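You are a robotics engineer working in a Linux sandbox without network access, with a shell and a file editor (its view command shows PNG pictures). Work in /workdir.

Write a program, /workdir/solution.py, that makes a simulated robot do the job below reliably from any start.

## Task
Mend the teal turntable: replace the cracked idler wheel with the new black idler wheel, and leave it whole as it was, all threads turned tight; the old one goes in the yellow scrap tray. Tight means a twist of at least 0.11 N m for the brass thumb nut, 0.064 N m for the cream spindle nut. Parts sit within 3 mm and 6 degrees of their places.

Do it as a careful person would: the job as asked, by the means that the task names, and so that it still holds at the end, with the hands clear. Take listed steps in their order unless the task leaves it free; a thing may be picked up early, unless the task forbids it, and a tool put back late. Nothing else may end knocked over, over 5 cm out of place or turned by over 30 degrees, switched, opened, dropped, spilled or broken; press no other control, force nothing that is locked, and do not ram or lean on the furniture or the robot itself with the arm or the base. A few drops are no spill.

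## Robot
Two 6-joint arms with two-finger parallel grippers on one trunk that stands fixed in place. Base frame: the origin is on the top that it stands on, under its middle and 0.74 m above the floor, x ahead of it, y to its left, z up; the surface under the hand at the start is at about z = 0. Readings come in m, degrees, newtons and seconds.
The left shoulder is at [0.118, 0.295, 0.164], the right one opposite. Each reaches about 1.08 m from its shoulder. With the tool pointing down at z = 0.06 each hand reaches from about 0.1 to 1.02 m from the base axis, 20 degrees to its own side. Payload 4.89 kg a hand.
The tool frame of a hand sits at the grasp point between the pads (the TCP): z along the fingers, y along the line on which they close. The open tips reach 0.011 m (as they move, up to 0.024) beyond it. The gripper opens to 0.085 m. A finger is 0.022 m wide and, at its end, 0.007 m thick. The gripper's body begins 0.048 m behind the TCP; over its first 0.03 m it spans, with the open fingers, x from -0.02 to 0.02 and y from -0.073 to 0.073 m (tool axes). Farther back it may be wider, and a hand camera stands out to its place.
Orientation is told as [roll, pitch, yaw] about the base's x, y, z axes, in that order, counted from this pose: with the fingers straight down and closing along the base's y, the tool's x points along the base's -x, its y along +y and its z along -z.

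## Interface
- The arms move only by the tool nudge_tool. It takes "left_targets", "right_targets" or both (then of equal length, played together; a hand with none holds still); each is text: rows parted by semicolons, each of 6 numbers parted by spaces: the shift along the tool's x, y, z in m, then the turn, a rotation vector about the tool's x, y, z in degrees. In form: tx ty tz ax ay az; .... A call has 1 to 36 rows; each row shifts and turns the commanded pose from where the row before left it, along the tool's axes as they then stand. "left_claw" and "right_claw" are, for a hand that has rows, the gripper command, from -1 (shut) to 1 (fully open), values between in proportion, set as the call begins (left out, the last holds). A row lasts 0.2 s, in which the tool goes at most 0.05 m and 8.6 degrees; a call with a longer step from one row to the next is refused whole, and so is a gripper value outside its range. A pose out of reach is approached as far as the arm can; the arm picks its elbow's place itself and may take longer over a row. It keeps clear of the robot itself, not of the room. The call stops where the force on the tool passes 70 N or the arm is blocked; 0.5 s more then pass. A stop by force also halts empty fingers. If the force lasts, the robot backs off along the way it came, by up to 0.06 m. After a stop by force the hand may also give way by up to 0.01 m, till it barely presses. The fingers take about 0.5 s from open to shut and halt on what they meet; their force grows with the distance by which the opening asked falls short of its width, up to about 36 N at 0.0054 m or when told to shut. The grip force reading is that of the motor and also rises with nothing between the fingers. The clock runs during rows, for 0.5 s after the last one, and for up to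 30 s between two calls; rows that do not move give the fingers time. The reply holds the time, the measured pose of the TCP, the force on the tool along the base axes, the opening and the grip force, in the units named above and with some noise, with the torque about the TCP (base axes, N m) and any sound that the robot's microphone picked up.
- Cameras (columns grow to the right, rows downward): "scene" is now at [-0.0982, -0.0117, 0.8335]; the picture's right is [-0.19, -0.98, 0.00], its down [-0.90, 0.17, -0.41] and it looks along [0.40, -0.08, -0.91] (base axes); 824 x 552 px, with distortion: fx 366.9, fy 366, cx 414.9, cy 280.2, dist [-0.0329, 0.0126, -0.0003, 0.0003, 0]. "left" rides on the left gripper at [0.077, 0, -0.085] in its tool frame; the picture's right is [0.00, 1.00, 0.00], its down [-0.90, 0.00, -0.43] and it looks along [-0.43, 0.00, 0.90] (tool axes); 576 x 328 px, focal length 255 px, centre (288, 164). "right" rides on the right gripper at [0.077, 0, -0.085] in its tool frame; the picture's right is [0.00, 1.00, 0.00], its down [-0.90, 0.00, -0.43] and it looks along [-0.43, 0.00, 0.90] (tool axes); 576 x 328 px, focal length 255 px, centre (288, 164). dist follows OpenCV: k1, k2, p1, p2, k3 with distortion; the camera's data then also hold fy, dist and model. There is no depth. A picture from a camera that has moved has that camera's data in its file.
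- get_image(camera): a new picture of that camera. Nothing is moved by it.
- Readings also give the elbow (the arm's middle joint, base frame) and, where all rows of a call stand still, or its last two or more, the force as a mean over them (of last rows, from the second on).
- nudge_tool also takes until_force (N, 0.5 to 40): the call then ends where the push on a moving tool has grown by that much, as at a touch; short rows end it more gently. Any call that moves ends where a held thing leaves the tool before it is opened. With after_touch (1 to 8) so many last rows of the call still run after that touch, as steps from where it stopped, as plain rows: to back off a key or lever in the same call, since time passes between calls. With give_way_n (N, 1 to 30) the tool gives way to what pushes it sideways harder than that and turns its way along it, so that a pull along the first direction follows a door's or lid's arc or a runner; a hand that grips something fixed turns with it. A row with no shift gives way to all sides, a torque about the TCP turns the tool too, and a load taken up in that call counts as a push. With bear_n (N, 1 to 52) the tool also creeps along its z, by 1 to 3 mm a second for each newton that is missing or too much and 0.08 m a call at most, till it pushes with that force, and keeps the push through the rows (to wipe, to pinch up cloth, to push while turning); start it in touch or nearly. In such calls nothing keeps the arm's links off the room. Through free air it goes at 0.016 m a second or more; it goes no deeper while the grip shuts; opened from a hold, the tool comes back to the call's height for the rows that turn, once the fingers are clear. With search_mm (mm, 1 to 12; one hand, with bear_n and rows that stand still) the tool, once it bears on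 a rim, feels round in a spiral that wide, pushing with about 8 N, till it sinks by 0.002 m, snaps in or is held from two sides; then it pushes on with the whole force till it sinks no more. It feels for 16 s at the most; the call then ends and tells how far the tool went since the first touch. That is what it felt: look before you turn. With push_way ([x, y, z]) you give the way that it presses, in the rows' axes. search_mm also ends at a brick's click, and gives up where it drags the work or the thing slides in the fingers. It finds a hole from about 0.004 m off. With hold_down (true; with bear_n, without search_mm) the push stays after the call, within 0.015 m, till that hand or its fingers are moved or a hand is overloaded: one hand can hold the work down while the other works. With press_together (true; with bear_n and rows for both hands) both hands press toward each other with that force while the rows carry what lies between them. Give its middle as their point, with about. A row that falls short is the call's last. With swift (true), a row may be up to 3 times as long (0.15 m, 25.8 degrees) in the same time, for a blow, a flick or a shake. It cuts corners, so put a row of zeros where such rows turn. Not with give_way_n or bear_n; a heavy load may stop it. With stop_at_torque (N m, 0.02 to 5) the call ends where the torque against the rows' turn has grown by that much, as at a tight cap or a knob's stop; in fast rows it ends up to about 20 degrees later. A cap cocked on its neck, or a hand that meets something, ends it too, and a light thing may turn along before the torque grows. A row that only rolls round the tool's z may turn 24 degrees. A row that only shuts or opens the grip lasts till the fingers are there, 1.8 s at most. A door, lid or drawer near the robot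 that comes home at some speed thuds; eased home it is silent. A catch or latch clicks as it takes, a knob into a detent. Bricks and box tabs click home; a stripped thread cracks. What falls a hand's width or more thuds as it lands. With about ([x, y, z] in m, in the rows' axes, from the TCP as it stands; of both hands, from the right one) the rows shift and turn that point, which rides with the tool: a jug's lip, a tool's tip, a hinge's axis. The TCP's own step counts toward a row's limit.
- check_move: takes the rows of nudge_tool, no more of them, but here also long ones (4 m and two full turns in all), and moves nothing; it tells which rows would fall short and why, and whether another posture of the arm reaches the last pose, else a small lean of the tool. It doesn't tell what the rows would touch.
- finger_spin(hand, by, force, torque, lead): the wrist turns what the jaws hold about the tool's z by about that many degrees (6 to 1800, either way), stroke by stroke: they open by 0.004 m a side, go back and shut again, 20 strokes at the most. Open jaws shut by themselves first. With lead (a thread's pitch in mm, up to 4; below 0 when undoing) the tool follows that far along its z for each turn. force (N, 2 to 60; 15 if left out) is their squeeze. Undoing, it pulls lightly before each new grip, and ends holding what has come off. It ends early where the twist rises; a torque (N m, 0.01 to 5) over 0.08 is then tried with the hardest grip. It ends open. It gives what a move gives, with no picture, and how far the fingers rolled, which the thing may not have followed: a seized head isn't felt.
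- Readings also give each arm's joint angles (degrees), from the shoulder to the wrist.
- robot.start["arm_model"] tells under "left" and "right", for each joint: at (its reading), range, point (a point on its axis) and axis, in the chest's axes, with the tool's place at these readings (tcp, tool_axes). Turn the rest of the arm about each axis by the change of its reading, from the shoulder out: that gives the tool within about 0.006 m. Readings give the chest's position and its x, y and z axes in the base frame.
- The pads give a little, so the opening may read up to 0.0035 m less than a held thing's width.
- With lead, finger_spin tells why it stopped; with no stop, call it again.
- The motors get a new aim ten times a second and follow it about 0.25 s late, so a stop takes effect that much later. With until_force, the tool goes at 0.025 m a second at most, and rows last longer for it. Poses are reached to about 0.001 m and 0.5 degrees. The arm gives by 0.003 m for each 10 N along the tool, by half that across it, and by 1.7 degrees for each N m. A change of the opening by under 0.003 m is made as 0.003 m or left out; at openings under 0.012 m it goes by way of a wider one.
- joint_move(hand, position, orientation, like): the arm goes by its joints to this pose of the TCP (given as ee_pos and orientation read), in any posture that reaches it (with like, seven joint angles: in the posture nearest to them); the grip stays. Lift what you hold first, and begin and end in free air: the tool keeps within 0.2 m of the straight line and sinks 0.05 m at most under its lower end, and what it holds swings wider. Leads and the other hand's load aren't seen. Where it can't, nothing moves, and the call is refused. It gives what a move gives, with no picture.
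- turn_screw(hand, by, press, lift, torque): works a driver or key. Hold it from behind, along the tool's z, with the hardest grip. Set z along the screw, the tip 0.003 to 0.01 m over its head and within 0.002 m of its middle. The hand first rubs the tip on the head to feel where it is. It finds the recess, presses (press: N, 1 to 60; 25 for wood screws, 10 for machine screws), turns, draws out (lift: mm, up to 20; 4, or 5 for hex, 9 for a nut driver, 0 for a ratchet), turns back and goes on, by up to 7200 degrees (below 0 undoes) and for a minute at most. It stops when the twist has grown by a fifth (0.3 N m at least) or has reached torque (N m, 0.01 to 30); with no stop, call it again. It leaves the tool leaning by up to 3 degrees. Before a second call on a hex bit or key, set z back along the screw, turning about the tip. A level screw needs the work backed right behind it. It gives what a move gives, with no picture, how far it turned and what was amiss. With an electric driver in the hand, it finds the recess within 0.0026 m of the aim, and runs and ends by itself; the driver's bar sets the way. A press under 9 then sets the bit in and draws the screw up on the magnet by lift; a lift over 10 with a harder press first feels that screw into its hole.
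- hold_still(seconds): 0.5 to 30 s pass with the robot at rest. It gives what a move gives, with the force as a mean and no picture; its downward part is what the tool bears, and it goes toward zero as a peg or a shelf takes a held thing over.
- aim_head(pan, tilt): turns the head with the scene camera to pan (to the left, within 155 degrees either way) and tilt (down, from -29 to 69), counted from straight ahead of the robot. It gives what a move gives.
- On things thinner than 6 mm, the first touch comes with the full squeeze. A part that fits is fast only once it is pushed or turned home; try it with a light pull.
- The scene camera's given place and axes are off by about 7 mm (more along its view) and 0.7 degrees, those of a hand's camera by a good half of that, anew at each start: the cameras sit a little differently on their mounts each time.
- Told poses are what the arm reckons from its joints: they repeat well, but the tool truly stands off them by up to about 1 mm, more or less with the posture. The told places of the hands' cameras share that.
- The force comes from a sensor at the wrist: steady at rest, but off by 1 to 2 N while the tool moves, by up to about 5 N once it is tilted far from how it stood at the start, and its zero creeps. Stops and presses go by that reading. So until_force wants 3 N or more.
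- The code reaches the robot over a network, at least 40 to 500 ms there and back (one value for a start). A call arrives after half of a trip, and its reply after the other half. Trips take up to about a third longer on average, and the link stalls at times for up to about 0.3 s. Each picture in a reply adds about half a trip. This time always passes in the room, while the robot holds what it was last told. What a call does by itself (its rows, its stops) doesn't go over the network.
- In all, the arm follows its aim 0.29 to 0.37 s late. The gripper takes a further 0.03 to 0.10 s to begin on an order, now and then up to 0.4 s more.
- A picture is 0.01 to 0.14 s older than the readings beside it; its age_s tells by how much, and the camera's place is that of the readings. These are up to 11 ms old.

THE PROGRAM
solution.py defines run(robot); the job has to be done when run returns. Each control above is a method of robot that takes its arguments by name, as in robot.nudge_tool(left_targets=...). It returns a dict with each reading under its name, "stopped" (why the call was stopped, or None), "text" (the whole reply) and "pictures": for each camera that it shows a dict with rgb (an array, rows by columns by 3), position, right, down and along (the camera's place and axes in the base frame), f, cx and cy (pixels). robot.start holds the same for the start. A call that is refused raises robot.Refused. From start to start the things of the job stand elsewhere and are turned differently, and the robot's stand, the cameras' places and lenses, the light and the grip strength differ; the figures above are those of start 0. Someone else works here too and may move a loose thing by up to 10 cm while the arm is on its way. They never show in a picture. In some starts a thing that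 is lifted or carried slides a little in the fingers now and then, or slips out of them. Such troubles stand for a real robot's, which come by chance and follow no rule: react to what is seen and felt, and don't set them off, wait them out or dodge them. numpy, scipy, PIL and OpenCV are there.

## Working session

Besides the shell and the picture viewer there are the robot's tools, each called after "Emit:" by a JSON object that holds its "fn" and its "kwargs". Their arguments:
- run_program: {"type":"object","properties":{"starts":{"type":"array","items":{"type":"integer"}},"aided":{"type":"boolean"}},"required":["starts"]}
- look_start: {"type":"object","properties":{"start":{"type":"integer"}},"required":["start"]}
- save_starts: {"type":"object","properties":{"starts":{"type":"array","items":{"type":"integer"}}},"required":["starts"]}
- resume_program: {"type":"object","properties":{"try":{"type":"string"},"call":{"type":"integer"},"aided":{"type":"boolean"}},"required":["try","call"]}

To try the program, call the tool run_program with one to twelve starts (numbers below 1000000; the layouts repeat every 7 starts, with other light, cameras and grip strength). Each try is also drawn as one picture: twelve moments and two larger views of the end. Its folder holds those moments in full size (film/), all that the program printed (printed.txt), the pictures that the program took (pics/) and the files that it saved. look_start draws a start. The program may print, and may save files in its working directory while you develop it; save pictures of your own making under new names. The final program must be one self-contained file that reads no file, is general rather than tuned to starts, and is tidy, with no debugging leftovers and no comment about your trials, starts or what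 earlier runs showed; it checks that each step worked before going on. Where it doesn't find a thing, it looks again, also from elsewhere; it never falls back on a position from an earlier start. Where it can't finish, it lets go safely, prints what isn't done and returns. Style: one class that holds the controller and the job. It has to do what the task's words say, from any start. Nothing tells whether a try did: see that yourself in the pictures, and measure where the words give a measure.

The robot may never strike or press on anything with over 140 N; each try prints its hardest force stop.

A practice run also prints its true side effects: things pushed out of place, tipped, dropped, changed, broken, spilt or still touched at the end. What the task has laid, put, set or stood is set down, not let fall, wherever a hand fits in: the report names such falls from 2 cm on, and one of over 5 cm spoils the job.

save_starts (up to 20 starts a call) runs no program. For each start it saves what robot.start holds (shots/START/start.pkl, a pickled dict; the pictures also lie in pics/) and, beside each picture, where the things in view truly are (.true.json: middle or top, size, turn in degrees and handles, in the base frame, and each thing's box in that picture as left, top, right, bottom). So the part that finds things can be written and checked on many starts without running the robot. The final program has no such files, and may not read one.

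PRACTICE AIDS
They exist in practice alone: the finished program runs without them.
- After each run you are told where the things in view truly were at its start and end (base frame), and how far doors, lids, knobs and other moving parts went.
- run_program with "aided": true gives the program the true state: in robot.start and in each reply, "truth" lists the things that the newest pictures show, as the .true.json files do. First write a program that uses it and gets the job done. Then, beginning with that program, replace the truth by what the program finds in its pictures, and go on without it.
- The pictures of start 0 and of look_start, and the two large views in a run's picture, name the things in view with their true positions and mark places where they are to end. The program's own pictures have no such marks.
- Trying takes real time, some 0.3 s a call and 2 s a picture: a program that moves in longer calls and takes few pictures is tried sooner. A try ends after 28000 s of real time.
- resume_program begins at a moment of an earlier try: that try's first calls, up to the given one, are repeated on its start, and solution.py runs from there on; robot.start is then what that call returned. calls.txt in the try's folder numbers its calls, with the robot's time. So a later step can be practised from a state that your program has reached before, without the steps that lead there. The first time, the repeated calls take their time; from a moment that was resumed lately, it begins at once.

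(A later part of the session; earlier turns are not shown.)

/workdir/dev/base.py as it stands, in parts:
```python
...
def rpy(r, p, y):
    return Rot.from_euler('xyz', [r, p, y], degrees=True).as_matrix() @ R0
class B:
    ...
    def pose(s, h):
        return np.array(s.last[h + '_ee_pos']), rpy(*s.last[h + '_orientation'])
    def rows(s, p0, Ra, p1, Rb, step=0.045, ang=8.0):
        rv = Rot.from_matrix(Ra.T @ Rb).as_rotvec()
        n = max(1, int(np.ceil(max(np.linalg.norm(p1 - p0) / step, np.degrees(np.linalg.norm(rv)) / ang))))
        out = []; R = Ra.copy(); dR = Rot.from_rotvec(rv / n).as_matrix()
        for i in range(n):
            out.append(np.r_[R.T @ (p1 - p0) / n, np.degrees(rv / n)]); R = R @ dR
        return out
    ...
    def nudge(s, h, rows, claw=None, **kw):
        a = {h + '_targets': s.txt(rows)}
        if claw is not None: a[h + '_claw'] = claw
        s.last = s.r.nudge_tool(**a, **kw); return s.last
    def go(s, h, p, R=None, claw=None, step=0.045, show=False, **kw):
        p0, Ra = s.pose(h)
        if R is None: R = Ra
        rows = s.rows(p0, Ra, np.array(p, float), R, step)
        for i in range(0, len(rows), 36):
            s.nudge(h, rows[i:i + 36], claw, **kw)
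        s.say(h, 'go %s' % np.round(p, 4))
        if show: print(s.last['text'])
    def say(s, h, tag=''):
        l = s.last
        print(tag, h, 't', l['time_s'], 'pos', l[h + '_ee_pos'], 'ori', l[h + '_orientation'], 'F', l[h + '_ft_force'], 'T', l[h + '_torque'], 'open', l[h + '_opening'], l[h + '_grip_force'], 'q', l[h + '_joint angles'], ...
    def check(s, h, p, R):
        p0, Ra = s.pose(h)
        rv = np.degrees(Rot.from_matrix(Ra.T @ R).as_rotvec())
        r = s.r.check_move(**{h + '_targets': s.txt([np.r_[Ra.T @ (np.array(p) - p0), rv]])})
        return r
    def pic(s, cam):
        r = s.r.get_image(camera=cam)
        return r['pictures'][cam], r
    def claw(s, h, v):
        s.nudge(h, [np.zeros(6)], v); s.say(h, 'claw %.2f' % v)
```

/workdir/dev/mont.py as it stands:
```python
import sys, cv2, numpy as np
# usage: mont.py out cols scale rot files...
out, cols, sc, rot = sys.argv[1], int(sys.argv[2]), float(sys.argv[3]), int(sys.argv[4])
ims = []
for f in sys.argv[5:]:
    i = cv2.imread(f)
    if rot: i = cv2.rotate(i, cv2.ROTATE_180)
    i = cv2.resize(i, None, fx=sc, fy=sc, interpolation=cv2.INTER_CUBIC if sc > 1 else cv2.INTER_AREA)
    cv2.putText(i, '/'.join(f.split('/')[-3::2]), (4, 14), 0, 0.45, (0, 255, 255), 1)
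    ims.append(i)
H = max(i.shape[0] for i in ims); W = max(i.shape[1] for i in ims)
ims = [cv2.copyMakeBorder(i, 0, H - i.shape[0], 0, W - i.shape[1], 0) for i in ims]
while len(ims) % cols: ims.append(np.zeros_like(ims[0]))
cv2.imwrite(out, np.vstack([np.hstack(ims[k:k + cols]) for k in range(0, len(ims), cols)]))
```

```bash
cd /workdir; cat runs/003_start0/printed.txt | cut -c1-250
```

```text
go [ 0.5597 -0.0366  0.38  ] right t 0.9 pos [0.5596, -0.0369, 0.3806] ori [0.1, -0.2, 0.0] F [0.0, 0.3, -0.3] T [-0.05, 0.0, -0.02] open 0.0853 0.0 q [25.2, 17.2, 0.0, 65.1, 82.5, 90.0, 25.2] stop None pics []
go [ 0.5  -0.55  0.38] right t 4.3 pos [0.4993, -0.5506, 0.3803] ori [0.2, 0.4, 0.0] F [0.1, 0.6, -0.1] T [-0.09, 0.01, 0.0] open 0.0853 0.0 q [-33.5, -6.8, 0.0, 91.3, 84.1, 90.1, -33.6] stop None pics []
go [0.3  0.25 0.36] left t 7.3 pos [0.2986, 0.2513, 0.3604] ori [0.2, -0.2, 0.0] F [-0.5, 0.1, 1.1] T [-0.01, -0.07, 0.0] open 0.0853 0.1 q [8.1, -31.9, 0.0, 110.5, 78.7, 90.2, 8.1] stop None pics []
go [0.215 0.1   0.24 ] left t 9.1 pos [0.2146, 0.0988, 0.2403] ori [-0.1, 0.2, 0.0] F [-0.5, 0.1, 0.6] T [-0.01, -0.08, 0.0] open 0.0853 0.1 q [42.0, -21.2, 0.0, 122.7, 101.3, 89.8, 42.1] stop None pics []
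zero left t 10.1 pos [0.215, 0.099, 0.2405] ori [-0.4, 0.3, 0.0] F [-0.7, -0.1, 0.5] T [0.01, -0.1, 0.0] open 0.0853 0.0 q [41.8, -21.4, 0.0, 122.8, 101.4, 89.6, 41.8] stop None pics []
zero left t 11.1 pos [0.215, 0.099, 0.2405] ori [-0.3, 0.3, 0.0] F [-0.6, -0.1, 0.3] T [0.01, -0.09, 0.0] open 0.0853 0.1 q [41.8, -21.4, 0.0, 122.8, 101.4, 89.6, 41.8] stop None pics []
zero left t 12.1 pos [0.215, 0.099, 0.2405] ori [-0.3, 0.3, 0.0] F [-0.7, 0.0, 0.6] T [0.0, -0.1, 0.0] open 0.0853 0.2 q [41.8, -21.4, 0.0, 122.8, 101.4, 89.6, 41.8] stop None pics []
hold left t 13.8 pos [0.215, 0.099, 0.2405] ori [-0.3, 0.3, 0.0] F [-0.8, 0.1, 0.3] T [-0.01, -0.12, 0.0] open 0.0853 0.2 q [41.8, -21.4, 0.0, 122.8, 101.4, 89.6, 41.8] stop None pics []
dy .3 left t 14.8 pos [0.215, 0.099, 0.2405] ori [-0.3, 0.3, 0.0] F [-0.5, 0.0, 0.3] T [0.0, -0.07, -0.01] open 0.0853 0.1 q [41.8, -21.4, 0.0, 122.8, 101.4, 89.6, 41.8] stop None pics []
dy .3 left t 15.9 pos [0.2162, 0.0999, 0.2403] ori [-0.3, 0.3, 0.0] F [-0.5, 0.9, 0.0] T [-0.13, -0.06, 0.0] open 0.0853 0.0 q [41.6, -21.4, 0.0, 122.8, 101.4, 89.6, 41.6] stop None pics []
dy .3 left t 16.9 pos [0.2161, 0.0999, 0.2403] ori [-0.3, 0.3, 0.0] F [-0.5, 0.7, 0.0] T [-0.11, -0.06, 0.01] open 0.0853 0.1 q [41.6, -21.4, 0.0, 122.8, 101.4, 89.6, 41.6] stop None pics []
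dy -1 left t 17.9 pos [0.2161, 0.099, 0.2405] ori [-0.3, 0.2, 0.0] F [-0.1, 0.6, -0.4] T [-0.09, -0.02, 0.0] open 0.0853 0.1 q [41.7, -21.3, 0.0, 122.7, 101.5, 89.6, 41.8] stop None pics []
dy -1 left t 18.9 pos [0.2158, 0.098, 0.2404] ori [-0.3, 0.2, 0.0] F [-0.1, 0.2, -0.3] T [-0.03, -0.03, 0.0] open 0.0853 0.1 q [41.9, -21.1, 0.0, 122.6, 101.5, 89.6, 41.9] stop None pics []
dy -1 left t 19.9 pos [0.2155, 0.0969, 0.2413] ori [-0.3, 0.3, 0.0] F [0.1, 0.6, 0.3] T [-0.08, 0.02, -0.01] open 0.0853 0.1 q [42.0, -21.0, 0.0, 122.4, 101.4, 89.6, 42.0] stop None pics []
go [0.215 0.1   0.24 ] left t 20.9 pos [0.2149, 0.1002, 0.2393] ori [0.1, 0.2, 0.0] F [-0.3, -0.1, 0.0] T [0.02, -0.04, -0.01] open 0.0853 0.2 q [42.0, -21.2, 0.0, 122.8, 101.3, 90.0, 42.0] stop None pics []
go [0.215 0.1   0.24 ] left t 21.9 pos [0.2149, 0.1, 0.2403] ori [0.1, -0.3, 0.0] F [0.2, -0.5, -0.4] T [0.06, 0.02, -0.01] open 0.0853 0.1 q [42.2, -21.5, 0.0, 122.9, 101.6, 90.3, 42.2] stop None pics []
go [0.215 0.1   0.24 ] left t 22.9 pos [0.2148, 0.1, 0.2403] ori [0.1, -0.3, 0.0] F [0.0, -0.5, -0.2] T [0.06, -0.01, -0.01] open 0.0853 0.1 q [42.2, -21.5, 0.0, 122.9, 101.6, 90.3, 42.2] stop None pics []
go [0.215 0.1   0.24 ] left t 24.0 pos [0.2151, 0.1002, 0.2393] ori [-0.3, 0.3, 0.0] F [0.3, -0.3, 0.4] T [0.04, 0.04, 0.0] open 0.0853 0.1 q [41.7, -21.5, 0.0, 123.0, 101.5, 89.6, 41.7] stop None pics []
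check spindle 0 every row is in reach
check spindle 45 every row is in reach
check spindle 90 every row is in reach
check spindle 135 every row is in reach
check spindle 179 left hand would fall short: row 1 (row 1: joint 6 at its end (1 is at the shoulder); short by 0.035 m and 45.0 degrees; another posture of the arm reaches the last pose)
check spindle -45 every row is in reach
check spindle -90 every row is in reach
check spindle -135 every row is in reach
check idler 0 every row is in reach
check idler 45 every row is in reach
check idler 90 every row is in reach
check idler 135 left hand would fall short: row 1 (row 1: joint 6 at its end (1 is at the shoulder); short by 0.011 m and 8.0 degrees; another posture of the arm reaches the last pose)
check idler 179 left hand would fall short: row 1 (row 1: joint 6 at its end (1 is at the shoulder); short by 0.054 m and 51.0 degrees; another posture of the arm reaches the last pose)
check idler -45 every row is in reach
check idler -90 every row is in reach
check idler -135 every row is in reach
check idler1 0 every row is in reach
check idler1 45 every row is in reach
check idler1 90 every row is in reach
check idler1 135 left hand would fall short: row 1 (row 1: joint 6 at its end (1 is at the shoulder); short by 0.029 m and 18.0 degrees; another posture of the arm reaches the last pose)
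check idler1 179 left hand would fall short: row 1 (row 1: joint 6 at its end (1 is at the shoulder); short by 0.072 m and 59.0 degrees; another posture of the arm reaches the last pose)
check idler1 -45 every row is in reach
check idler1 -90 every row is in reach
check idler1 -135 every row is in reach
check wheel 0 er arm; short by 0.038 m and 0.0 degrees; no clear posture reaches the last pose from here; it does with the tool turned by [-15.0, 0.0, 0.0] degrees about the base axes)
check wheel 45  arm; short by 0.083 m and 9.0 degrees; no clear posture reaches the last pose from here; it does with the tool turned by [-11.0, -11.0, 0.0] degrees about the base axes)
check wheel 90 er arm; short by 0.039 m and 8.0 degrees; no clear posture reaches the last pose from here; it does with the tool turned by [0.0, -15.0, 0.0] degrees about the base axes)
check wheel 135 r arm; short by 0.147 m and 46.0 degrees; no clear posture reaches the last pose from here; it does with the tool turned by [0.0, -30.0, 0.0] degrees about the base axes)
check wheel 179 er); short by 0.177 m and 73.0 degrees; no clear posture reaches the last pose from here; it does with the tool turned by [-11.0, -10.0, 0.0] degrees about the base axes)
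check wheel -45 er arm; short by 0.065 m and 7.0 degrees; no clear posture reaches the last pose from here; it does with the tool turned by [0.0, -15.0, 0.0] degrees about the base axes)
check wheel -90 r arm; short by 0.067 m and 14.0 degrees; no clear posture reaches the last pose from here; it does with the tool turned by [0.0, -15.0, 0.0] degrees about the base axes)
check wheel -135 r arm; short by 0.059 m and 18.0 degrees; no clear posture reaches the last pose from here; it does with the tool turned by [0.0, -15.0, 0.0] degrees about the base axes)
check park 0 every row is in reach
check park 45 every row is in reach
check park 90 every row is in reach
check park 135 every row is in reach
check park 179 every row is in reach
check park -45 every row is in reach
check park -90 every row is in reach
check park -135 every row is in reach
check park2 0  body; short by 0.017 m and 0.0 degrees; no clear posture reaches the last pose from here; it does with the tool turned by [-11.0, 11.0, 0.0] degrees about the base axes)
check park2 45 body; short by 0.017 m and 2.0 degrees; no clear posture reaches the last pose from here; it does with the tool turned by [-11.0, -11.0, 0.0] degrees about the base axes)
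check park2 90 s body; short by 0.017 m and 5.0 degrees; no clear posture reaches the last pose from here; it does with the tool turned by [0.0, -15.0, 0.0] degrees about the base axes)
check park2 135 s body; short by 0.016 m and 7.0 degrees; no clear posture reaches the last pose from here; it does with the tool turned by [0.0, -15.0, 0.0] degrees about the base axes)
check park2 179 s body; short by 0.017 m and 10.0 degrees; no clear posture reaches the last pose from here; it does with the tool turned by [15.0, 0.0, 0.0] degrees about the base axes)
check park2 -45  body; short by 0.017 m and 2.0 degrees; no clear posture reaches the last pose from here; it does with the tool turned by [-11.0, 11.0, 0.0] degrees about the base axes)
check park2 -90 's body; short by 0.017 m and 5.0 degrees; no clear posture reaches the last pose from here; it does with the tool turned by [0.0, 15.0, 0.0] degrees about the base axes)
check park2 -135 s body; short by 0.016 m and 7.0 degrees; no clear posture reaches the last pose from here; it does with the tool turned by [11.0, 11.0, 0.0] degrees about the base axes)
check park3 0  body; short by 0.064 m and 0.0 degrees; no clear posture reaches the last pose from here; it does with the tool turned by [11.0, -11.0, 0.0] degrees about the base axes)
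check park3 45 left hand would fall short: row 1 (row 1: the arm would meet the robot's body; short by 0.06 m and 10.0 degrees; another posture of the arm reaches the last pose)
check park3 90  body; short by 0.06 m and 18.0 degrees; no clear posture reaches the last pose from here; it does with the tool turned by [11.0, -11.0, 0.0] degrees about the base axes)
check park3 135  body; short by 0.06 m and 28.0 degrees; no clear posture reaches the last pose from here; it does with the tool turned by [11.0, -11.0, 0.0] degrees about the base axes)
check park3 179 's body; short by 0.06 m and 37.0 degrees; no clear posture reaches the last pose from here; it does with the tool turned by [15.0, 0.0, 0.0] degrees about the base axes)
check park3 -45 body; short by 0.075 m and 12.0 degrees; no clear posture reaches the last pose from here; it does with the tool turned by [11.0, -11.0, 0.0] degrees about the base axes)
check park3 -90  body; short by 0.06 m and 18.0 degrees; no clear posture reaches the last pose from here; it does with the tool turned by [11.0, -11.0, 0.0] degrees about the base axes)
check park3 -135 left hand would fall short: row 1 (row 1: the arm would meet the robot's body; short by 0.059 m and 27.0 degrees; another posture of the arm reaches the last pose)
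go [ 0.2  -0.2   0.24] left t 39.2 pos [0.2008, -0.1843, 0.2399] ori [-0.1, 0.2, -85.4] F [-0.7, -0.1, 0.9] T [0.02, -0.09, 0.0] open 0.0853 0.1 q [64.4, 17.1, 0.0, 85.9, 102.7, 89.9, -21.0] stop None pics []
check wheel 0 r arm; short by 0.274 m and 86.0 degrees; no clear posture reaches the last pose from here; it does with the tool turned by [-15.0, 0.0, 0.0] degrees about the base axes)
check wheel 45 rm; short by 0.274 m and 130.0 degrees; no clear posture reaches the last pose from here; it does with the tool turned by [-11.0, -11.0, 0.0] degrees about the base axes)
check wheel 179 arm; short by 0.274 m and 96.0 degrees; no clear posture reaches the last pose from here; it does with the tool turned by [-11.0, -10.0, 0.0] degrees about the base axes)
check wheel -45 r arm; short by 0.274 m and 41.0 degrees; no clear posture reaches the last pose from here; it does with the tool turned by [0.0, -15.0, 0.0] degrees about the base axes)
check wheel -90 er arm; short by 0.274 m and 5.0 degrees; no clear posture reaches the last pose from here; it does with the tool turned by [0.0, -15.0, 0.0] degrees about the base axes)
check wheel -135 r arm; short by 0.274 m and 49.0 degrees; no clear posture reaches the last pose from here; it does with the tool turned by [0.0, -15.0, 0.0] degrees about the base axes)
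check w1 0 arm; short by 0.287 m and 86.0 degrees; no clear posture reaches the last pose from here; it does with the tool turned by [-21.0, -21.0, 0.0] degrees about the base axes)
check w1 45 rm; short by 0.286 m and 130.0 degrees; no clear posture reaches the last pose from here; it does with the tool turned by [-21.0, -21.0, 0.0] degrees about the base axes)
check w1 179 arm; short by 0.287 m and 96.0 degrees; no clear posture reaches the last pose from here; it does with the tool turned by [-22.0, -21.0, 0.0] degrees about the base axes)
check w1 -45 arm; short by 0.287 m and 41.0 degrees; no clear posture reaches the last pose from here; it does with the tool turned by [-11.0, -11.0, 0.0] degrees about the base axes)
check w1 -90 er arm; short by 0.287 m and 5.0 degrees; no clear posture reaches the last pose from here; it does with the tool turned by [0.0, -30.0, 0.0] degrees about the base axes)
check w1 -135 arm; short by 0.287 m and 49.0 degrees; no clear posture reaches the last pose from here; it does with the tool turned by [-21.0, -21.0, 0.0] degrees about the base axes)
check w2 0 left hand would fall short: row 1 (row 1: the arm would meet the other arm; short by 0.252 m and 85.0 degrees; no clear posture reaches the last pose from here)
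check w2 45 left hand would fall short: row 1 (row 1: the arm would meet the other arm; short by 0.252 m and 129.0 degrees; no clear posture reaches the last pose from here)
check w2 179 left hand would fall short: row 1 (row 1: the arm would meet the other arm; short by 0.252 m and 95.0 degrees; no clear posture reaches the last pose from here)
check w2 -45 left hand would fall short: row 1 (row 1: the arm would meet the other arm; short by 0.252 m and 41.0 degrees; no clear posture reaches the last pose from here)
check w2 -90 left hand would fall short: row 1 (row 1: the arm would meet the other arm; short by 0.252 m and 5.0 degrees; no clear posture reaches the last pose from here)
check w2 -135 left hand would fall short: row 1 (row 1: the arm would meet the other arm; short by 0.252 m and 49.0 degrees; no clear posture reaches the last pose from here)
check w3 0 left hand would fall short: row 1 (row 1: the arm would meet the other arm; short by 0.269 m and 85.0 degrees; another posture of the arm reaches the last pose)
check w3 45 left hand would fall short: row 1 (row 1: the arm would meet the other arm; short by 0.27 m and 130.0 degrees; another posture of the arm reaches the last pose)
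check w3 179 left hand would fall short: row 1 (row 1: the arm would meet the other arm; short by 0.27 m and 96.0 degrees; another posture of the arm reaches the last pose)
check w3 -45 left hand would fall short: row 1 (row 1: the arm would meet the other arm; short by 0.27 m and 41.0 degrees; another posture of the arm reaches the last pose)
check w3 -90 left hand would fall short: row 1 (row 1: the arm would meet the other arm; short by 0.27 m and 5.0 degrees; another posture of the arm reaches the last pose)
check w3 -135 left hand would fall short: row 1 (row 1: the arm would meet the other arm; short by 0.27 m and 49.0 degrees; another posture of the arm reaches the last pose)
check w4 0 left hand would fall short: row 1 (row 1: the arm would meet the other arm; short by 0.316 m and 86.0 degrees; another posture of the arm reaches the last pose)
check w4 45 left hand would fall short: row 1 (row 1: the arm would meet the other arm; short by 0.315 m and 130.0 degrees; another posture of the arm reaches the last pose)
check w4 179 left hand would fall short: row 1 (row 1: the arm would meet the other arm; short by 0.316 m and 96.0 degrees; another posture of the arm reaches the last pose)
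check w4 -45 left hand would fall short: row 1 (row 1: the arm would meet the other arm; short by 0.316 m and 41.0 degrees; another posture of the arm reaches the last pose)
check w4 -90 left hand would fall short: row 1 (row 1: the arm would meet the other arm; short by 0.316 m and 5.0 degrees; another posture of the arm reaches the last pose)
check w4 -135 left hand would fall short: row 1 (row 1: the arm would meet the other arm; short by 0.316 m and 50.0 degrees; another posture of the arm reaches the last pose)
check w5 0 er arm; short by 0.298 m and 85.0 degrees; no clear posture reaches the last pose from here; it does with the tool turned by [0.0, 15.0, 0.0] degrees about the base axes)
check w5 45 r arm; short by 0.298 m and 129.0 degrees; no clear posture reaches the last pose from here; it does with the tool turned by [0.0, 15.0, 0.0] degrees about the base axes)
check w5 179 er arm; short by 0.298 m and 95.0 degrees; no clear posture reaches the last pose from here; it does with the tool turned by [15.0, 0.0, 0.0] degrees about the base axes)
check w5 -45 er arm; short by 0.298 m and 41.0 degrees; no clear posture reaches the last pose from here; it does with the tool turned by [0.0, 15.0, 0.0] degrees about the base axes)
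check w5 -90 her arm; short by 0.298 m and 5.0 degrees; no clear posture reaches the last pose from here; it does with the tool turned by [0.0, 15.0, 0.0] degrees about the base axes)
check w5 -135 r arm; short by 0.298 m and 49.0 degrees; no clear posture reaches the last pose from here; it does with the tool turned by [11.0, 11.0, 0.0] degrees about the base axes)
check tray 0 left hand would fall short: row 1 (row 1: the arm would meet the other arm; short by 0.225 m and 77.0 degrees; no clear posture reaches the last pose from here)
check tray 45  arm; short by 0.228 m and 119.0 degrees; no clear posture reaches the last pose from here; it does with the tool turned by [11.0, 11.0, 0.0] degrees about the base axes)
check tray 179  arm; short by 0.185 m and 71.0 degrees; no clear posture reaches the last pose from here; it does with the tool turned by [-10.0, 11.0, 0.0] degrees about the base axes)
check tray -45 er arm; short by 0.221 m and 36.0 degrees; no clear posture reaches the last pose from here; it does with the tool turned by [0.0, 15.0, 0.0] degrees about the base axes)
check tray -90 her arm; short by 0.212 m and 4.0 degrees; no clear posture reaches the last pose from here; it does with the tool turned by [0.0, 30.0, 0.0] degrees about the base axes)
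check tray -135 r arm; short by 0.192 m and 38.0 degrees; no clear posture reaches the last pose from here; it does with the tool turned by [11.0, 11.0, 0.0] degrees about the base axes)
```

```bash
cd /workdir; cat >> dev/base.py <<'EOF'
_log = open('log.txt', 'w')
def print(*a):
    _log.write(' '.join(str(x) for x in a) + '\n'); _log.flush()
def short(t):
    import re
    if 'every row' in t: return 'OK'
    m = re.search(r'row \d+: (.*?); short by ([\d.]+)', t)
    w = m.group(1)[-9:].replace(' ', '_') + ':' + m.group(2) if m else t
    return w + ('+alt' if 'another posture' in t else '')
EOF
cat > dev/e3.py <<'EOF'
def run(robot):
    b = B(robot)
    for pan, tilt in ((-90, 45), (-150, 45), (90, 45)):
        robot.aim_head(pan=pan, tilt=tilt); b.pic('scene')
    b.last = robot.aim_head(pan=-10, tilt=66)
    p, R = b.pose('right')
    b.go('right', [p[0], p[1], 0.45], rpy(0,0,0))
    h = 'left'
    b.go(h, [0.30, 0.25, 0.36], rpy(0,0,0))
    def polar(a, d=0.45):
        a_ = np.radians(a); c, s = np.cos(a_), np.sin(a_)
        return [0.06 + d*c - 0.127*s, -0.42 + d*s + 0.127*c, 0.45], rpy(0, 0, a)
    b.go('right', *polar(0)); b.go('right', *polar(-30))
    b.go(h, [0.2, -0.08, 0.2], rpy(0,0,0))
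    for a in (-60, -90, -120, -150):
        b.go('right', *polar(a))
        b.pic('scene')
        for name, p in dict(w0=[0.037,-0.232,0.025], w4=[0.029,-0.266,0.025], w1=[0.082,-0.247,0.025], w2=[0.074,-0.262,0.025], w5=[0.038,-0.204,0.025], tray=[0.25,-0.29,0.02]).items():
            print(a, name, [(yaw, short(b.check(h, p, rpy(0, 0, yaw))['text'])) for yaw in (45, 0, -45, -90, -135, -179)])
EOF
cat dev/base.py dev/e3.py > solution.py
```

```text
(no output)
```

Emit:
{"fn": "run_program", "kwargs": {"starts": [0], "aided": true}}

```text
start 0: the program ran to its end; ended at 65 s after 164 calls; force stops 0; side effects: none; picture: runs/004_start0/film.png
truly, at the start (base frame, m): teal turntable middle [0.209, 0.067, 0.062], turned -97.0 degrees; black idler wheel middle [0.037, -0.232, 0.024], turned -101.0 degrees; turntable platter middle [0.213, 0.105, 0.081], turned -97.0 degrees; red centre ring middle [0.213, 0.105, 0.101], turned -97.0 degrees; cream spindle nut middle [0.213, 0.105, 0.119], turned -97.0 degrees; yellow scrap tray top [0.23, -0.192, 0.004], turned -113.0 degrees; turntable leaflet middle [0.457, 0.027, 0.133], turned -88.0 degrees; orange flannel middle [0.596, 0.442, 0.007], its own corners [[0.685, 0.589, 0.001], [0.535, 0.593, 0.001], [0.523, 0.293, 0.001], [0.622, 0.293, 0.021]], 40% lying open
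truly, at the end (base frame, m): teal turntable middle [0.209, 0.067, 0.062], turned -97.0 degrees; black idler wheel middle [0.037, -0.232, 0.024], turned -101.0 degrees; turntable platter middle [0.213, 0.105, 0.081], turned -97.0 degrees; red centre ring middle [0.213, 0.105, 0.101], turned -97.0 degrees; cream spindle nut middle [0.213, 0.105, 0.119], turned -97.0 degrees; yellow scrap tray top [0.23, -0.192, 0.004], turned -113.0 degrees; yellow scrap tray middle [0.23, -0.192, 0.013], turned -113.0 degrees; turntable leaflet middle [0.457, 0.027, 0.133], turned -88.0 degrees; spare part board middle [0.037, -0.232, 0.013], turned -101.0 degrees
```

```bash
cd /workdir; ls runs/004_start0; cat runs/004_start0/log.txt | cut -c1-250;  P=runs/004_start0/pics; ls $P/*scene.png; python3 dev/mont.py v/a.png 3 0.75 0 $P/*_scene.png
```

```text
calls.txt
film
film.png
log.txt
pics
printed.txt
solution.py
go [ 0.5597 -0.0366  0.45  ] right t 12.8 pos [0.5597, -0.0368, 0.4501] ori [0.1, -0.2, 0.0] F [0.0, 0.4, -0.2] T [-0.05, -0.01, -0.01] open 0.0853 0.0 q [25.2, 19.8, 0.0, 51.1, 71.1, 90.0, 25.2] stop None pics []
go [0.3  0.25 0.36] left t 15.6 pos [0.2993, 0.2506, 0.3604] ori [0.1, -0.1, 0.0] F [0.2, 1.1, -0.5] T [-0.16, 0.04, -0.01] open 0.0853 0.1 q [8.2, -31.7, 0.0, 110.4, 78.8, 90.1, 8.2] stop None pics []
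go [ 0.51  -0.293  0.45 ] right t 17.7 pos [0.5101, -0.2932, 0.4504] ori [0.1, -0.1, 0.0] F [0.4, 0.8, 0.0] T [-0.13, 0.03, -0.01] open 0.0853 0.1 q [-1.0, -4.1, 0.0, 78.7, 74.6, 89.9, -1.0] stop None pics []
go [ 0.5132 -0.535   0.45  ] right t 19.9 pos [0.5133, -0.5355, 0.4505] ori [0.0, 0.2, -30.1] F [-0.3, 0.2, 0.6] T [-0.08, -0.06, 0.01] open 0.0853 0.1 q [-30.9, -3.9, 0.0, 78.4, 74.3, 90.0, -0.8] stop None pics []
go [ 0.2  -0.08  0.2 ] left t 22.7 pos [0.1997, -0.0802, 0.2001] ori [0.1, 0.0, 0.0] F [-0.2, 0.3, 0.3] T [-0.05, -0.02, -0.01] open 0.0853 0.1 q [59.5, 5.1, 0.0, 106.6, 111.6, 90.1, 59.5] stop None pics []
go [ 0.395  -0.7462  0.45  ] right t 24.9 pos [0.395, -0.7459, 0.4501] ori [0.3, 0.1, -60.1] F [0.3, 0.4, 0.2] T [-0.07, 0.03, 0.0] open 0.0853 0.1 q [-61.0, -4.0, 0.0, 78.5, 74.4, 89.7, -0.9] stop None pics []
-60 w0 [(45, 'OK'), (0, 'OK'), (-45, 'OK'), (-90, 'OK'), (-135, 'OK'), (-179, 'OK')]
-60 w4 [(45, 'OK'), (0, "ot's_body:0.03"), (-45, 'OK'), (-90, 'OK'), (-135, 'OK'), (-179, "ot's_body:0.028")]
-60 w1 [(45, 'OK'), (0, 'OK'), (-45, 'OK'), (-90, 'OK'), (-135, 'OK'), (-179, 'OK')]
-60 w2 [(45, 'other_arm:0.043+alt'), (0, "ot's_body:0.015"), (-45, "ot's_body:0.007"), (-90, 'OK'), (-135, 'other_arm:0.03+alt'), (-179, 'other_arm:0.045')]
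-60 w5 [(45, 'OK'), (0, 'OK'), (-45, 'OK'), (-90, 'OK'), (-135, 'OK'), (-179, 'OK')]
-60 tray [(45, 'other_arm:0.104'), (0, 'other_arm:0.11'), (-45, 'other_arm:0.114'), (-90, 'other_arm:0.08'), (-135, 'other_arm:0.097'), (-179, 'other_arm:0.095')]
go [ 0.187 -0.87   0.45 ] right t 35.9 pos [0.1889, -0.8704, 0.4514] ori [-0.1, -0.3, -89.7] F [0.4, 0.0, 0.5] T [0.0, 0.04, 0.0] open 0.0853 0.0 q [-90.6, -4.0, 0.0, 78.5, 74.7, 90.1, -0.9] stop None pics []
-90 w0 [(45, 'OK'), (0, 'OK'), (-45, 'OK'), (-90, 'OK'), (-135, 'OK'), (-179, 'OK')]
-90 w4 [(45, 'OK'), (0, "ot's_body:0.03"), (-45, 'OK'), (-90, 'OK'), (-135, 'OK'), (-179, "ot's_body:0.028")]
-90 w1 [(45, 'OK'), (0, 'OK'), (-45, 'OK'), (-90, 'OK'), (-135, 'OK'), (-179, 'OK')]
-90 w2 [(45, 'OK'), (0, "ot's_body:0.015"), (-45, "ot's_body:0.007"), (-90, 'OK'), (-135, 'OK'), (-179, "ot's_body:0.015")]
-90 w5 [(45, 'OK'), (0, 'OK'), (-45, 'OK'), (-90, 'OK'), (-135, 'OK'), (-179, 'OK')]
-90 tray [(45, 'other_arm:0.025'), (0, 'OK'), (-45, 'OK'), (-90, 'OK'), (-135, 'OK'), (-179, 'OK')]
go [-0.055  -0.8732  0.45  ] right t 46.1 pos [-0.056, -0.8734, 0.4501] ori [0.1, 0.1, -119.9] F [0.0, 0.4, -0.2] T [-0.05, 0.01, 0.0] open 0.0853 0.0 q [-121.0, -4.0, 0.0, 78.6, 74.5, 89.9, -1.1] stop None pics []
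-120 w0 [(45, 'OK'), (0, 'OK'), (-45, 'OK'), (-90, 'OK'), (-135, 'OK'), (-179, 'OK')]
-120 w4 [(45, 'OK'), (0, "ot's_body:0.03"), (-45, 'OK'), (-90, 'OK'), (-135, 'OK'), (-179, "ot's_body:0.028")]
-120 w1 [(45, 'OK'), (0, 'OK'), (-45, 'OK'), (-90, 'OK'), (-135, 'OK'), (-179, 'OK')]
-120 w2 [(45, 'OK'), (0, "ot's_body:0.015"), (-45, "ot's_body:0.007"), (-90, 'OK'), (-135, 'OK'), (-179, "ot's_body:0.014")]
-120 w5 [(45, 'OK'), (0, 'OK'), (-45, 'OK'), (-90, 'OK'), (-135, 'OK'), (-179, 'OK')]
-120 tray [(45, 'OK'), (0, 'OK'), (-45, 'OK'), (-90, 'OK'), (-135, 'OK'), (-179, 'OK')]
go [-0.2662 -0.755   0.45  ] right t 56.3 pos [-0.2657, -0.7549, 0.4512] ori [0.2, -0.1, -150.1] F [0.1, 0.0, 0.1] T [-0.01, 0.02, -0.02] open 0.0853 0.1 q [-151.0, -4.2, 0.0, 78.6, 74.5, 89.8, -0.9] stop None pics []
-150 w0 [(45, 'OK'), (0, 'OK'), (-45, 'OK'), (-90, 'OK'), (-135, 'OK'), (-179, 'OK')]
-150 w4 [(45, 'OK'), (0, "ot's_body:0.03"), (-45, 'OK'), (-90, 'OK'), (-135, 'OK'), (-179, "ot's_body:0.028")]
-150 w1 [(45, 'OK'), (0, 'OK'), (-45, 'OK'), (-90, 'OK'), (-135, 'OK'), (-179, 'OK')]
-150 w2 [(45, 'OK'), (0, "ot's_body:0.015"), (-45, "ot's_body:0.007"), (-90, 'OK'), (-135, 'OK'), (-179, "ot's_body:0.014")]
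-150 w5 [(45, 'OK'), (0, 'OK'), (-45, 'OK'), (-90, 'OK'), (-135, 'OK'), (-179, 'OK')]
-150 tray [(45, 'OK'), (0, 'OK'), (-45, 'OK'), (-90, 'OK'), (-135, 'OK'), (-179, 'OK')]
runs/004_start0/pics/000_scene.png
runs/004_start0/pics/002_scene.png
runs/004_start0/pics/004_scene.png
runs/004_start0/pics/006_scene.png
runs/004_start0/pics/016_scene.png
runs/004_start0/pics/056_scene.png
runs/004_start0/pics/095_scene.png
runs/004_start0/pics/134_scene.png
```

View /workdir/v/a.png

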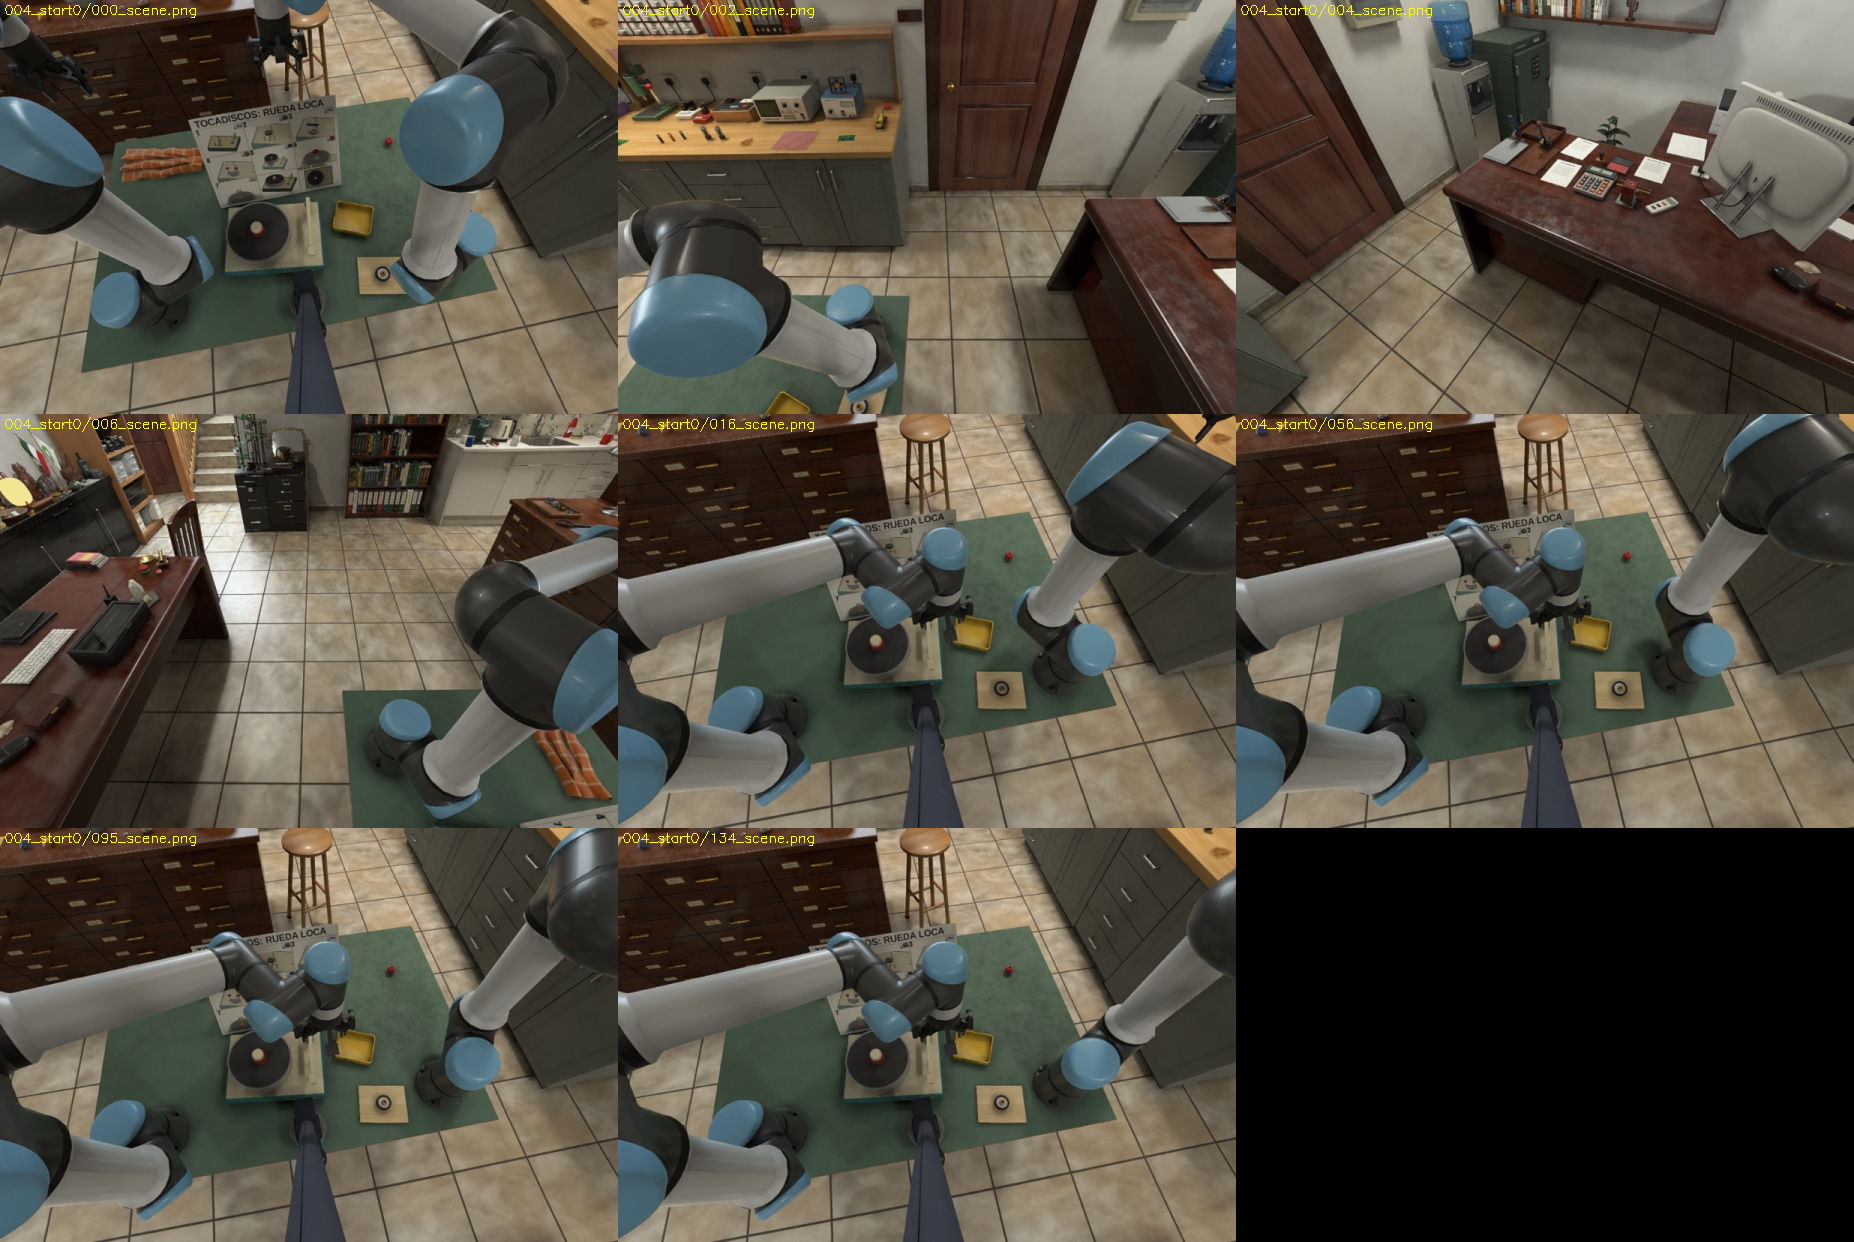

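```bash
cd /workdir; cat >> dev/base.py <<'EOF'
def polar(a, d=0.45):
    a_ = np.radians(a); c, s = np.cos(a_), np.sin(a_)
    return [0.06 + d*c - 0.127*s, -0.42 + d*s + 0.127*c, 0.45], rpy(0, 0, a)
def park(b):
    p, R = b.pose('right')
    b.go('right', [p[0], p[1], 0.45], rpy(0,0,0))
    for a in (0, -40, -80, -120): b.go('right', *polar(a))
def truth(r, skip=('leaflet', 'flannel', 'bead', 'tray')):
    for t in r.get('truth', []):
        if not any(k in t['name'] for k in skip):
            print('   T', {k: v for k, v in t.items() if k != 'box'})
def extra(r):
    return [l for l in r['text'].split('\n') if not l.startswith(('right', 'left_', 'chest', 'head', 'time_s'))]
def fine(b, p, R=None, tol=0.0005, n=5):
    if R is None: R = b.pose('left')[1]
    for i in range(n):
        p0, Ra = b.pose('left')
        if np.linalg.norm(p0 - p) < tol and i: break
        b.nudge('left', b.rows(p0, Ra, np.array(p, float), R) + [np.zeros(6)])
    b.say('left', 'fine %s n=%d' % (np.round(p, 4), i))
EOF
cat > dev/e4.py <<'EOF'
def run(robot):
    b = B(robot); h = 'left'
    park(b)
    p, R = b.pose(h)
    b.go(h, [p[0], p[1], 0.38], rpy(0,0,0))
    b.go(h, [0.28, 0.2, 0.36], rpy(0,0,0))
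    S = np.array([0.213, 0.105, 0])
    for yaw in (-135, -90, 0, 90):
        for z in (0.22, 0.16):
            b.go(h, S + [0, 0, z], rpy(0, 0, yaw)); b.nudge(h, [np.zeros(6)]); b.pic(h)
    fine(b, S + [0, 0, 0.16], rpy(0, 0, 0))
    b.claw(h, 0.2)
    fine(b, S + [0, 0, 0.136], rpy(0, 0, 0)); b.pic(h)
    b.claw(h, -1); b.pic(h); b.nudge(h, [np.zeros(6)])
    for i in range(4):
        r = b.last = robot.finger_spin(hand=h, by=-360, lead=-1.5, force=20)
        b.say(h, 'spin'); print(extra(r)); print([k for k in r if k not in robot.start])
        pic, r2 = b.pic(h); truth(r2)
        if b.last['left_grip_force'] > 3: break
EOF
cat dev/base.py dev/e4.py > solution.py
```

```text
(no output)
```

Emit:
{"fn": "run_program", "kwargs": {"starts": [0], "aided": true}}

```text
start 0: the program ran to its end; ended at 223 s after 54 calls; force stops 0; side effects: none; picture: runs/005_start0/film.png
truly, at the start (base frame, m): teal turntable middle [0.209, 0.067, 0.062], turned -97.0 degrees; black idler wheel middle [0.037, -0.232, 0.024], turned -101.0 degrees; turntable platter middle [0.213, 0.105, 0.081], turned -97.0 degrees; red centre ring middle [0.213, 0.105, 0.101], turned -97.0 degrees; cream spindle nut middle [0.213, 0.105, 0.119], turned -97.0 degrees; yellow scrap tray top [0.23, -0.192, 0.004], turned -113.0 degrees; turntable leaflet middle [0.457, 0.027, 0.133], turned -88.0 degrees; orange flannel middle [0.596, 0.442, 0.007], its own corners [[0.685, 0.589, 0.001], [0.535, 0.593, 0.001], [0.523, 0.293, 0.001], [0.622, 0.293, 0.021]], 40% lying open
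truly, at the end (base frame, m): teal turntable middle [0.209, 0.068, 0.062], turned -96.0 degrees; black idler wheel middle [0.037, -0.232, 0.024], turned -101.0 degrees; turntable platter middle [0.213, 0.105, 0.081], turned -96.0 degrees; red centre ring middle [0.213, 0.105, 0.101], turned -96.0 degrees; cream spindle nut middle [0.213, 0.105, 0.123], turned -101.0 degrees; yellow scrap tray top [0.23, -0.192, 0.004], turned -113.0 degrees; turntable leaflet middle [0.457, 0.027, 0.133], turned -88.0 degrees; yellow scrap tray middle [0.23, -0.192, 0.013], turned -113.0 degrees; spare part board middle [0.037, -0.232, 0.013], turned -101.0 degrees
```

```bash
cd /workdir; R=runs/005_start0; tail -n +14 $R/log.txt | cut -c1-330;  P=$R/pics; tail -5 $R/calls.txt; python3 dev/mont.py v/a.png 3 1.0 1 $(ls $P/*_left.png | tail -n +2)
```

```text
go [0.213 0.105 0.22 ] left t 39.3 pos [0.2127, 0.1051, 0.2199] ori [-0.1, 0.4, 90.1] F [-0.8, 0.1, 0.6] T [-0.02, -0.12, -0.01] open 0.0853 0.1 q [41.4, -21.9, 0.0, 126.2, 104.7, 89.8, 131.5] stop None pics []
go [0.213 0.105 0.16 ] left t 41.9 pos [0.213, 0.1048, 0.1593] ori [0.3, -0.2, 89.9] F [-0.4, -0.6, 0.5] T [0.08, -0.05, 0.0] open 0.0853 0.1 q [41.6, -17.7, 0.0, 132.9, 114.8, 90.0, 131.5] stop None pics []
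fine [0.213 0.105 0.16 ] n=4 left t 51.5 pos [0.2124, 0.1047, 0.1603] ori [0.2, -0.1, 0.0] F [0.5, 0.2, 0.1] T [-0.03, 0.07, -0.01] open 0.0853 0.1 q [41.9, -17.9, 0.0, 133.0, 115.0, 90.3, 41.9] stop None pics []
claw 0.20 left t 52.7 pos [0.2124, 0.1046, 0.1602] ori [0.2, -0.1, 0.0] F [0.9, 0.0, 0.2] T [0.0, 0.13, -0.01] open 0.0513 0.1 q [41.9, -17.9, 0.0, 133.0, 115.0, 90.2, 41.9] stop None pics []
fine [0.213 0.105 0.136] n=4 left t 58.8 pos [0.2124, 0.1057, 0.1361] ori [0.3, 0.0, 0.0] F [0.0, -0.2, 1.0] T [0.01, -0.01, -0.01] open 0.0513 0.0 q [41.8, -15.9, 0.0, 135.6, 119.5, 90.2, 41.8] stop None pics []
claw -1.00 left t 60.5 pos [0.2125, 0.1052, 0.1364] ori [0.3, 0.0, 0.1] F [-0.4, -1.8, 1.6] T [-0.04, -0.06, 0.05] open 0.0316 35.7 q [41.8, -15.9, 0.0, 135.6, 119.5, 90.2, 41.9] stop None pics []
spin left t 107.6 pos [0.2137, 0.105, 0.1372] ori [0.3, 0.1, -0.1] F [-0.1, -0.3, -0.2] T [0.04, -0.02, -0.01] open 0.0475 0.0 q [41.6, -15.8, 0.0, 135.4, 119.3, 90.2, 41.6] stop None pics []
['fingers rolled: -360.0', 'strokes: 5']
['left_mean force', 'right_mean force', 'fingers rolled', 'strokes']
   T {'name': 'teal turntable', 'centre': [0.209, 0.067, 0.062], 'size': [0.3, 0.22, 0.124], 'yaw': -97.0, 'tilt': 0, 'foot_top_z': [0.0, 0.124]}
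   T {'name': 'black idler wheel', 'centre': [0.037, -0.232, 0.024], 'size': [0.044, 0.044, 0.016], 'yaw': -101.0, 'tilt': 0, 'foot_top_z': [0.016, 0.032]}
   T {'name': 'turntable platter', 'centre': [0.213, 0.105, 0.081], 'size': [0.188, 0.188, 0.057], 'yaw': -97.0, 'tilt': 0, 'foot_top_z': [0.052, 0.109]}
   T {'name': 'red centre ring', 'centre': [0.213, 0.105, 0.101], 'size': [0.038, 0.038, 0.015], 'yaw': -97.0, 'tilt': 0, 'foot_top_z': [0.094, 0.109]}
   T {'name': 'cream spindle nut', 'centre': [0.213, 0.105, 0.12], 'size': [0.032, 0.032, 0.018], 'yaw': -99.0, 'tilt': 0, 'foot_top_z': [0.111, 0.129]}
   T {'name': 'spare part board', 'centre': [0.037, -0.232, 0.013], 'size': [0.14, 0.11, 0.025], 'yaw': -101.0, 'tilt': 0, 'foot_top_z': [0.0, 0.025]}
spin left t 145.7 pos [0.213, 0.1052, 0.1388] ori [0.6, 0.2, -0.3] F [0.1, -0.1, 0.4] T [0.01, 0.01, -0.01] open 0.0475 0.1 q [41.8, -15.9, 0.0, 135.0, 118.7, 90.3, 41.5] stop None pics []
['fingers rolled: -360.0', 'strokes: 4']
['left_mean force', 'right_mean force', 'fingers rolled', 'strokes']
   T {'name': 'teal turntable', 'centre': [0.209, 0.068, 0.062], 'size': [0.3, 0.22, 0.124], 'yaw': -96.0, 'tilt': 0, 'foot_top_z': [0.0, 0.124]}
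   T {'name': 'black idler wheel', 'centre': [0.037, -0.232, 0.024], 'size': [0.044, 0.044, 0.016], 'yaw': -101.0, 'tilt': 0, 'foot_top_z': [0.016, 0.032]}
   T {'name': 'turntable platter', 'centre': [0.213, 0.105, 0.081], 'size': [0.188, 0.188, 0.057], 'yaw': -96.0, 'tilt': 0, 'foot_top_z': [0.052, 0.109]}
   T {'name': 'red centre ring', 'centre': [0.213, 0.105, 0.101], 'size': [0.038, 0.038, 0.015], 'yaw': -96.0, 'tilt': 0, 'foot_top_z': [0.094, 0.109]}
   T {'name': 'cream spindle nut', 'centre': [0.213, 0.105, 0.121], 'size': [0.032, 0.032, 0.018], 'yaw': -100.0, 'tilt': 0, 'foot_top_z': [0.112, 0.13]}
   T {'name': 'spare part board', 'centre': [0.037, -0.232, 0.013], 'size': [0.14, 0.11, 0.025], 'yaw': -101.0, 'tilt': 0, 'foot_top_z': [0.0, 0.025]}
spin left t 184.1 pos [0.2127, 0.1051, 0.1404] ori [0.8, 0.4, -0.1] F [-0.3, 0.4, 0.6] T [-0.05, -0.06, 0.0] open 0.0475 0.1 q [41.9, -15.8, 0.0, 134.7, 118.0, 90.4, 41.8] stop None pics []
['fingers rolled: -360.0', 'strokes: 4']
['left_mean force', 'right_mean force', 'fingers rolled', 'strokes']
   T {'name': 'teal turntable', 'centre': [0.209, 0.068, 0.062], 'size': [0.3, 0.22, 0.124], 'yaw': -96.0, 'tilt': 0, 'foot_top_z': [0.0, 0.124]}
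   T {'name': 'black idler wheel', 'centre': [0.037, -0.232, 0.024], 'size': [0.044, 0.044, 0.016], 'yaw': -101.0, 'tilt': 0, 'foot_top_z': [0.016, 0.032]}
   T {'name': 'turntable platter', 'centre': [0.213, 0.105, 0.081], 'size': [0.188, 0.188, 0.057], 'yaw': -96.0, 'tilt': 0, 'foot_top_z': [0.052, 0.109]}
   T {'name': 'red centre ring', 'centre': [0.213, 0.105, 0.101], 'size': [0.038, 0.038, 0.015], 'yaw': -96.0, 'tilt': 0, 'foot_top_z': [0.094, 0.109]}
   T {'name': 'cream spindle nut', 'centre': [0.213, 0.105, 0.122], 'size': [0.032, 0.032, 0.018], 'yaw': -101.0, 'tilt': 0, 'foot_top_z': [0.113, 0.131]}
   T {'name': 'spare part board', 'centre': [0.037, -0.232, 0.013], 'size': [0.14, 0.11, 0.025], 'yaw': -101.0, 'tilt': 0, 'foot_top_z': [0.0, 0.025]}
spin left t 222.3 pos [0.2128, 0.1051, 0.1421] ori [0.9, 0.5, 0.0] F [0.4, 0.3, 0.6] T [-0.04, 0.04, 0.0] open 0.0475 0.0 q [41.9, -15.9, 0.0, 134.4, 117.5, 90.4, 41.8] stop None pics []
['fingers rolled: -360.0', 'strokes: 4']
['left_mean force', 'right_mean force', 'fingers rolled', 'strokes']
   T {'name': 'teal turntable', 'centre': [0.209, 0.068, 0.062], 'size': [0.3, 0.22, 0.124], 'yaw': -96.0, 'tilt': 0, 'foot_top_z': [0.0, 0.124]}
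   T {'name': 'black idler wheel', 'centre': [0.037, -0.232, 0.024], 'size': [0.044, 0.044, 0.016], 'yaw': -101.0, 'tilt': 0, 'foot_top_z': [0.016, 0.032]}
   T {'name': 'turntable platter', 'centre': [0.213, 0.105, 0.081], 'size': [0.188, 0.188, 0.057], 'yaw': -96.0, 'tilt': 0, 'foot_top_z': [0.052, 0.109]}
   T {'name': 'red centre ring', 'centre': [0.213, 0.105, 0.101], 'size': [0.038, 0.038, 0.015], 'yaw': -96.0, 'tilt': 0, 'foot_top_z': [0.094, 0.109]}
   T {'name': 'cream spindle nut', 'centre': [0.213, 0.105, 0.123], 'size': [0.032, 0.032, 0.018], 'yaw': -101.0, 'tilt': 0, 'foot_top_z': [0.114, 0.132]}
   T {'name': 'spare part board', 'centre': [0.037, -0.232, 0.013], 'size': [0.14, 0.11, 0.025], 'yaw': -101.0, 'tilt': 0, 'foot_top_z': [0.0, 0.025]}
50 145.9 s get_image
51 184.1 s finger_spin
52 184.3 s get_image
53 222.3 s finger_spin
54 222.5 s get_image
```

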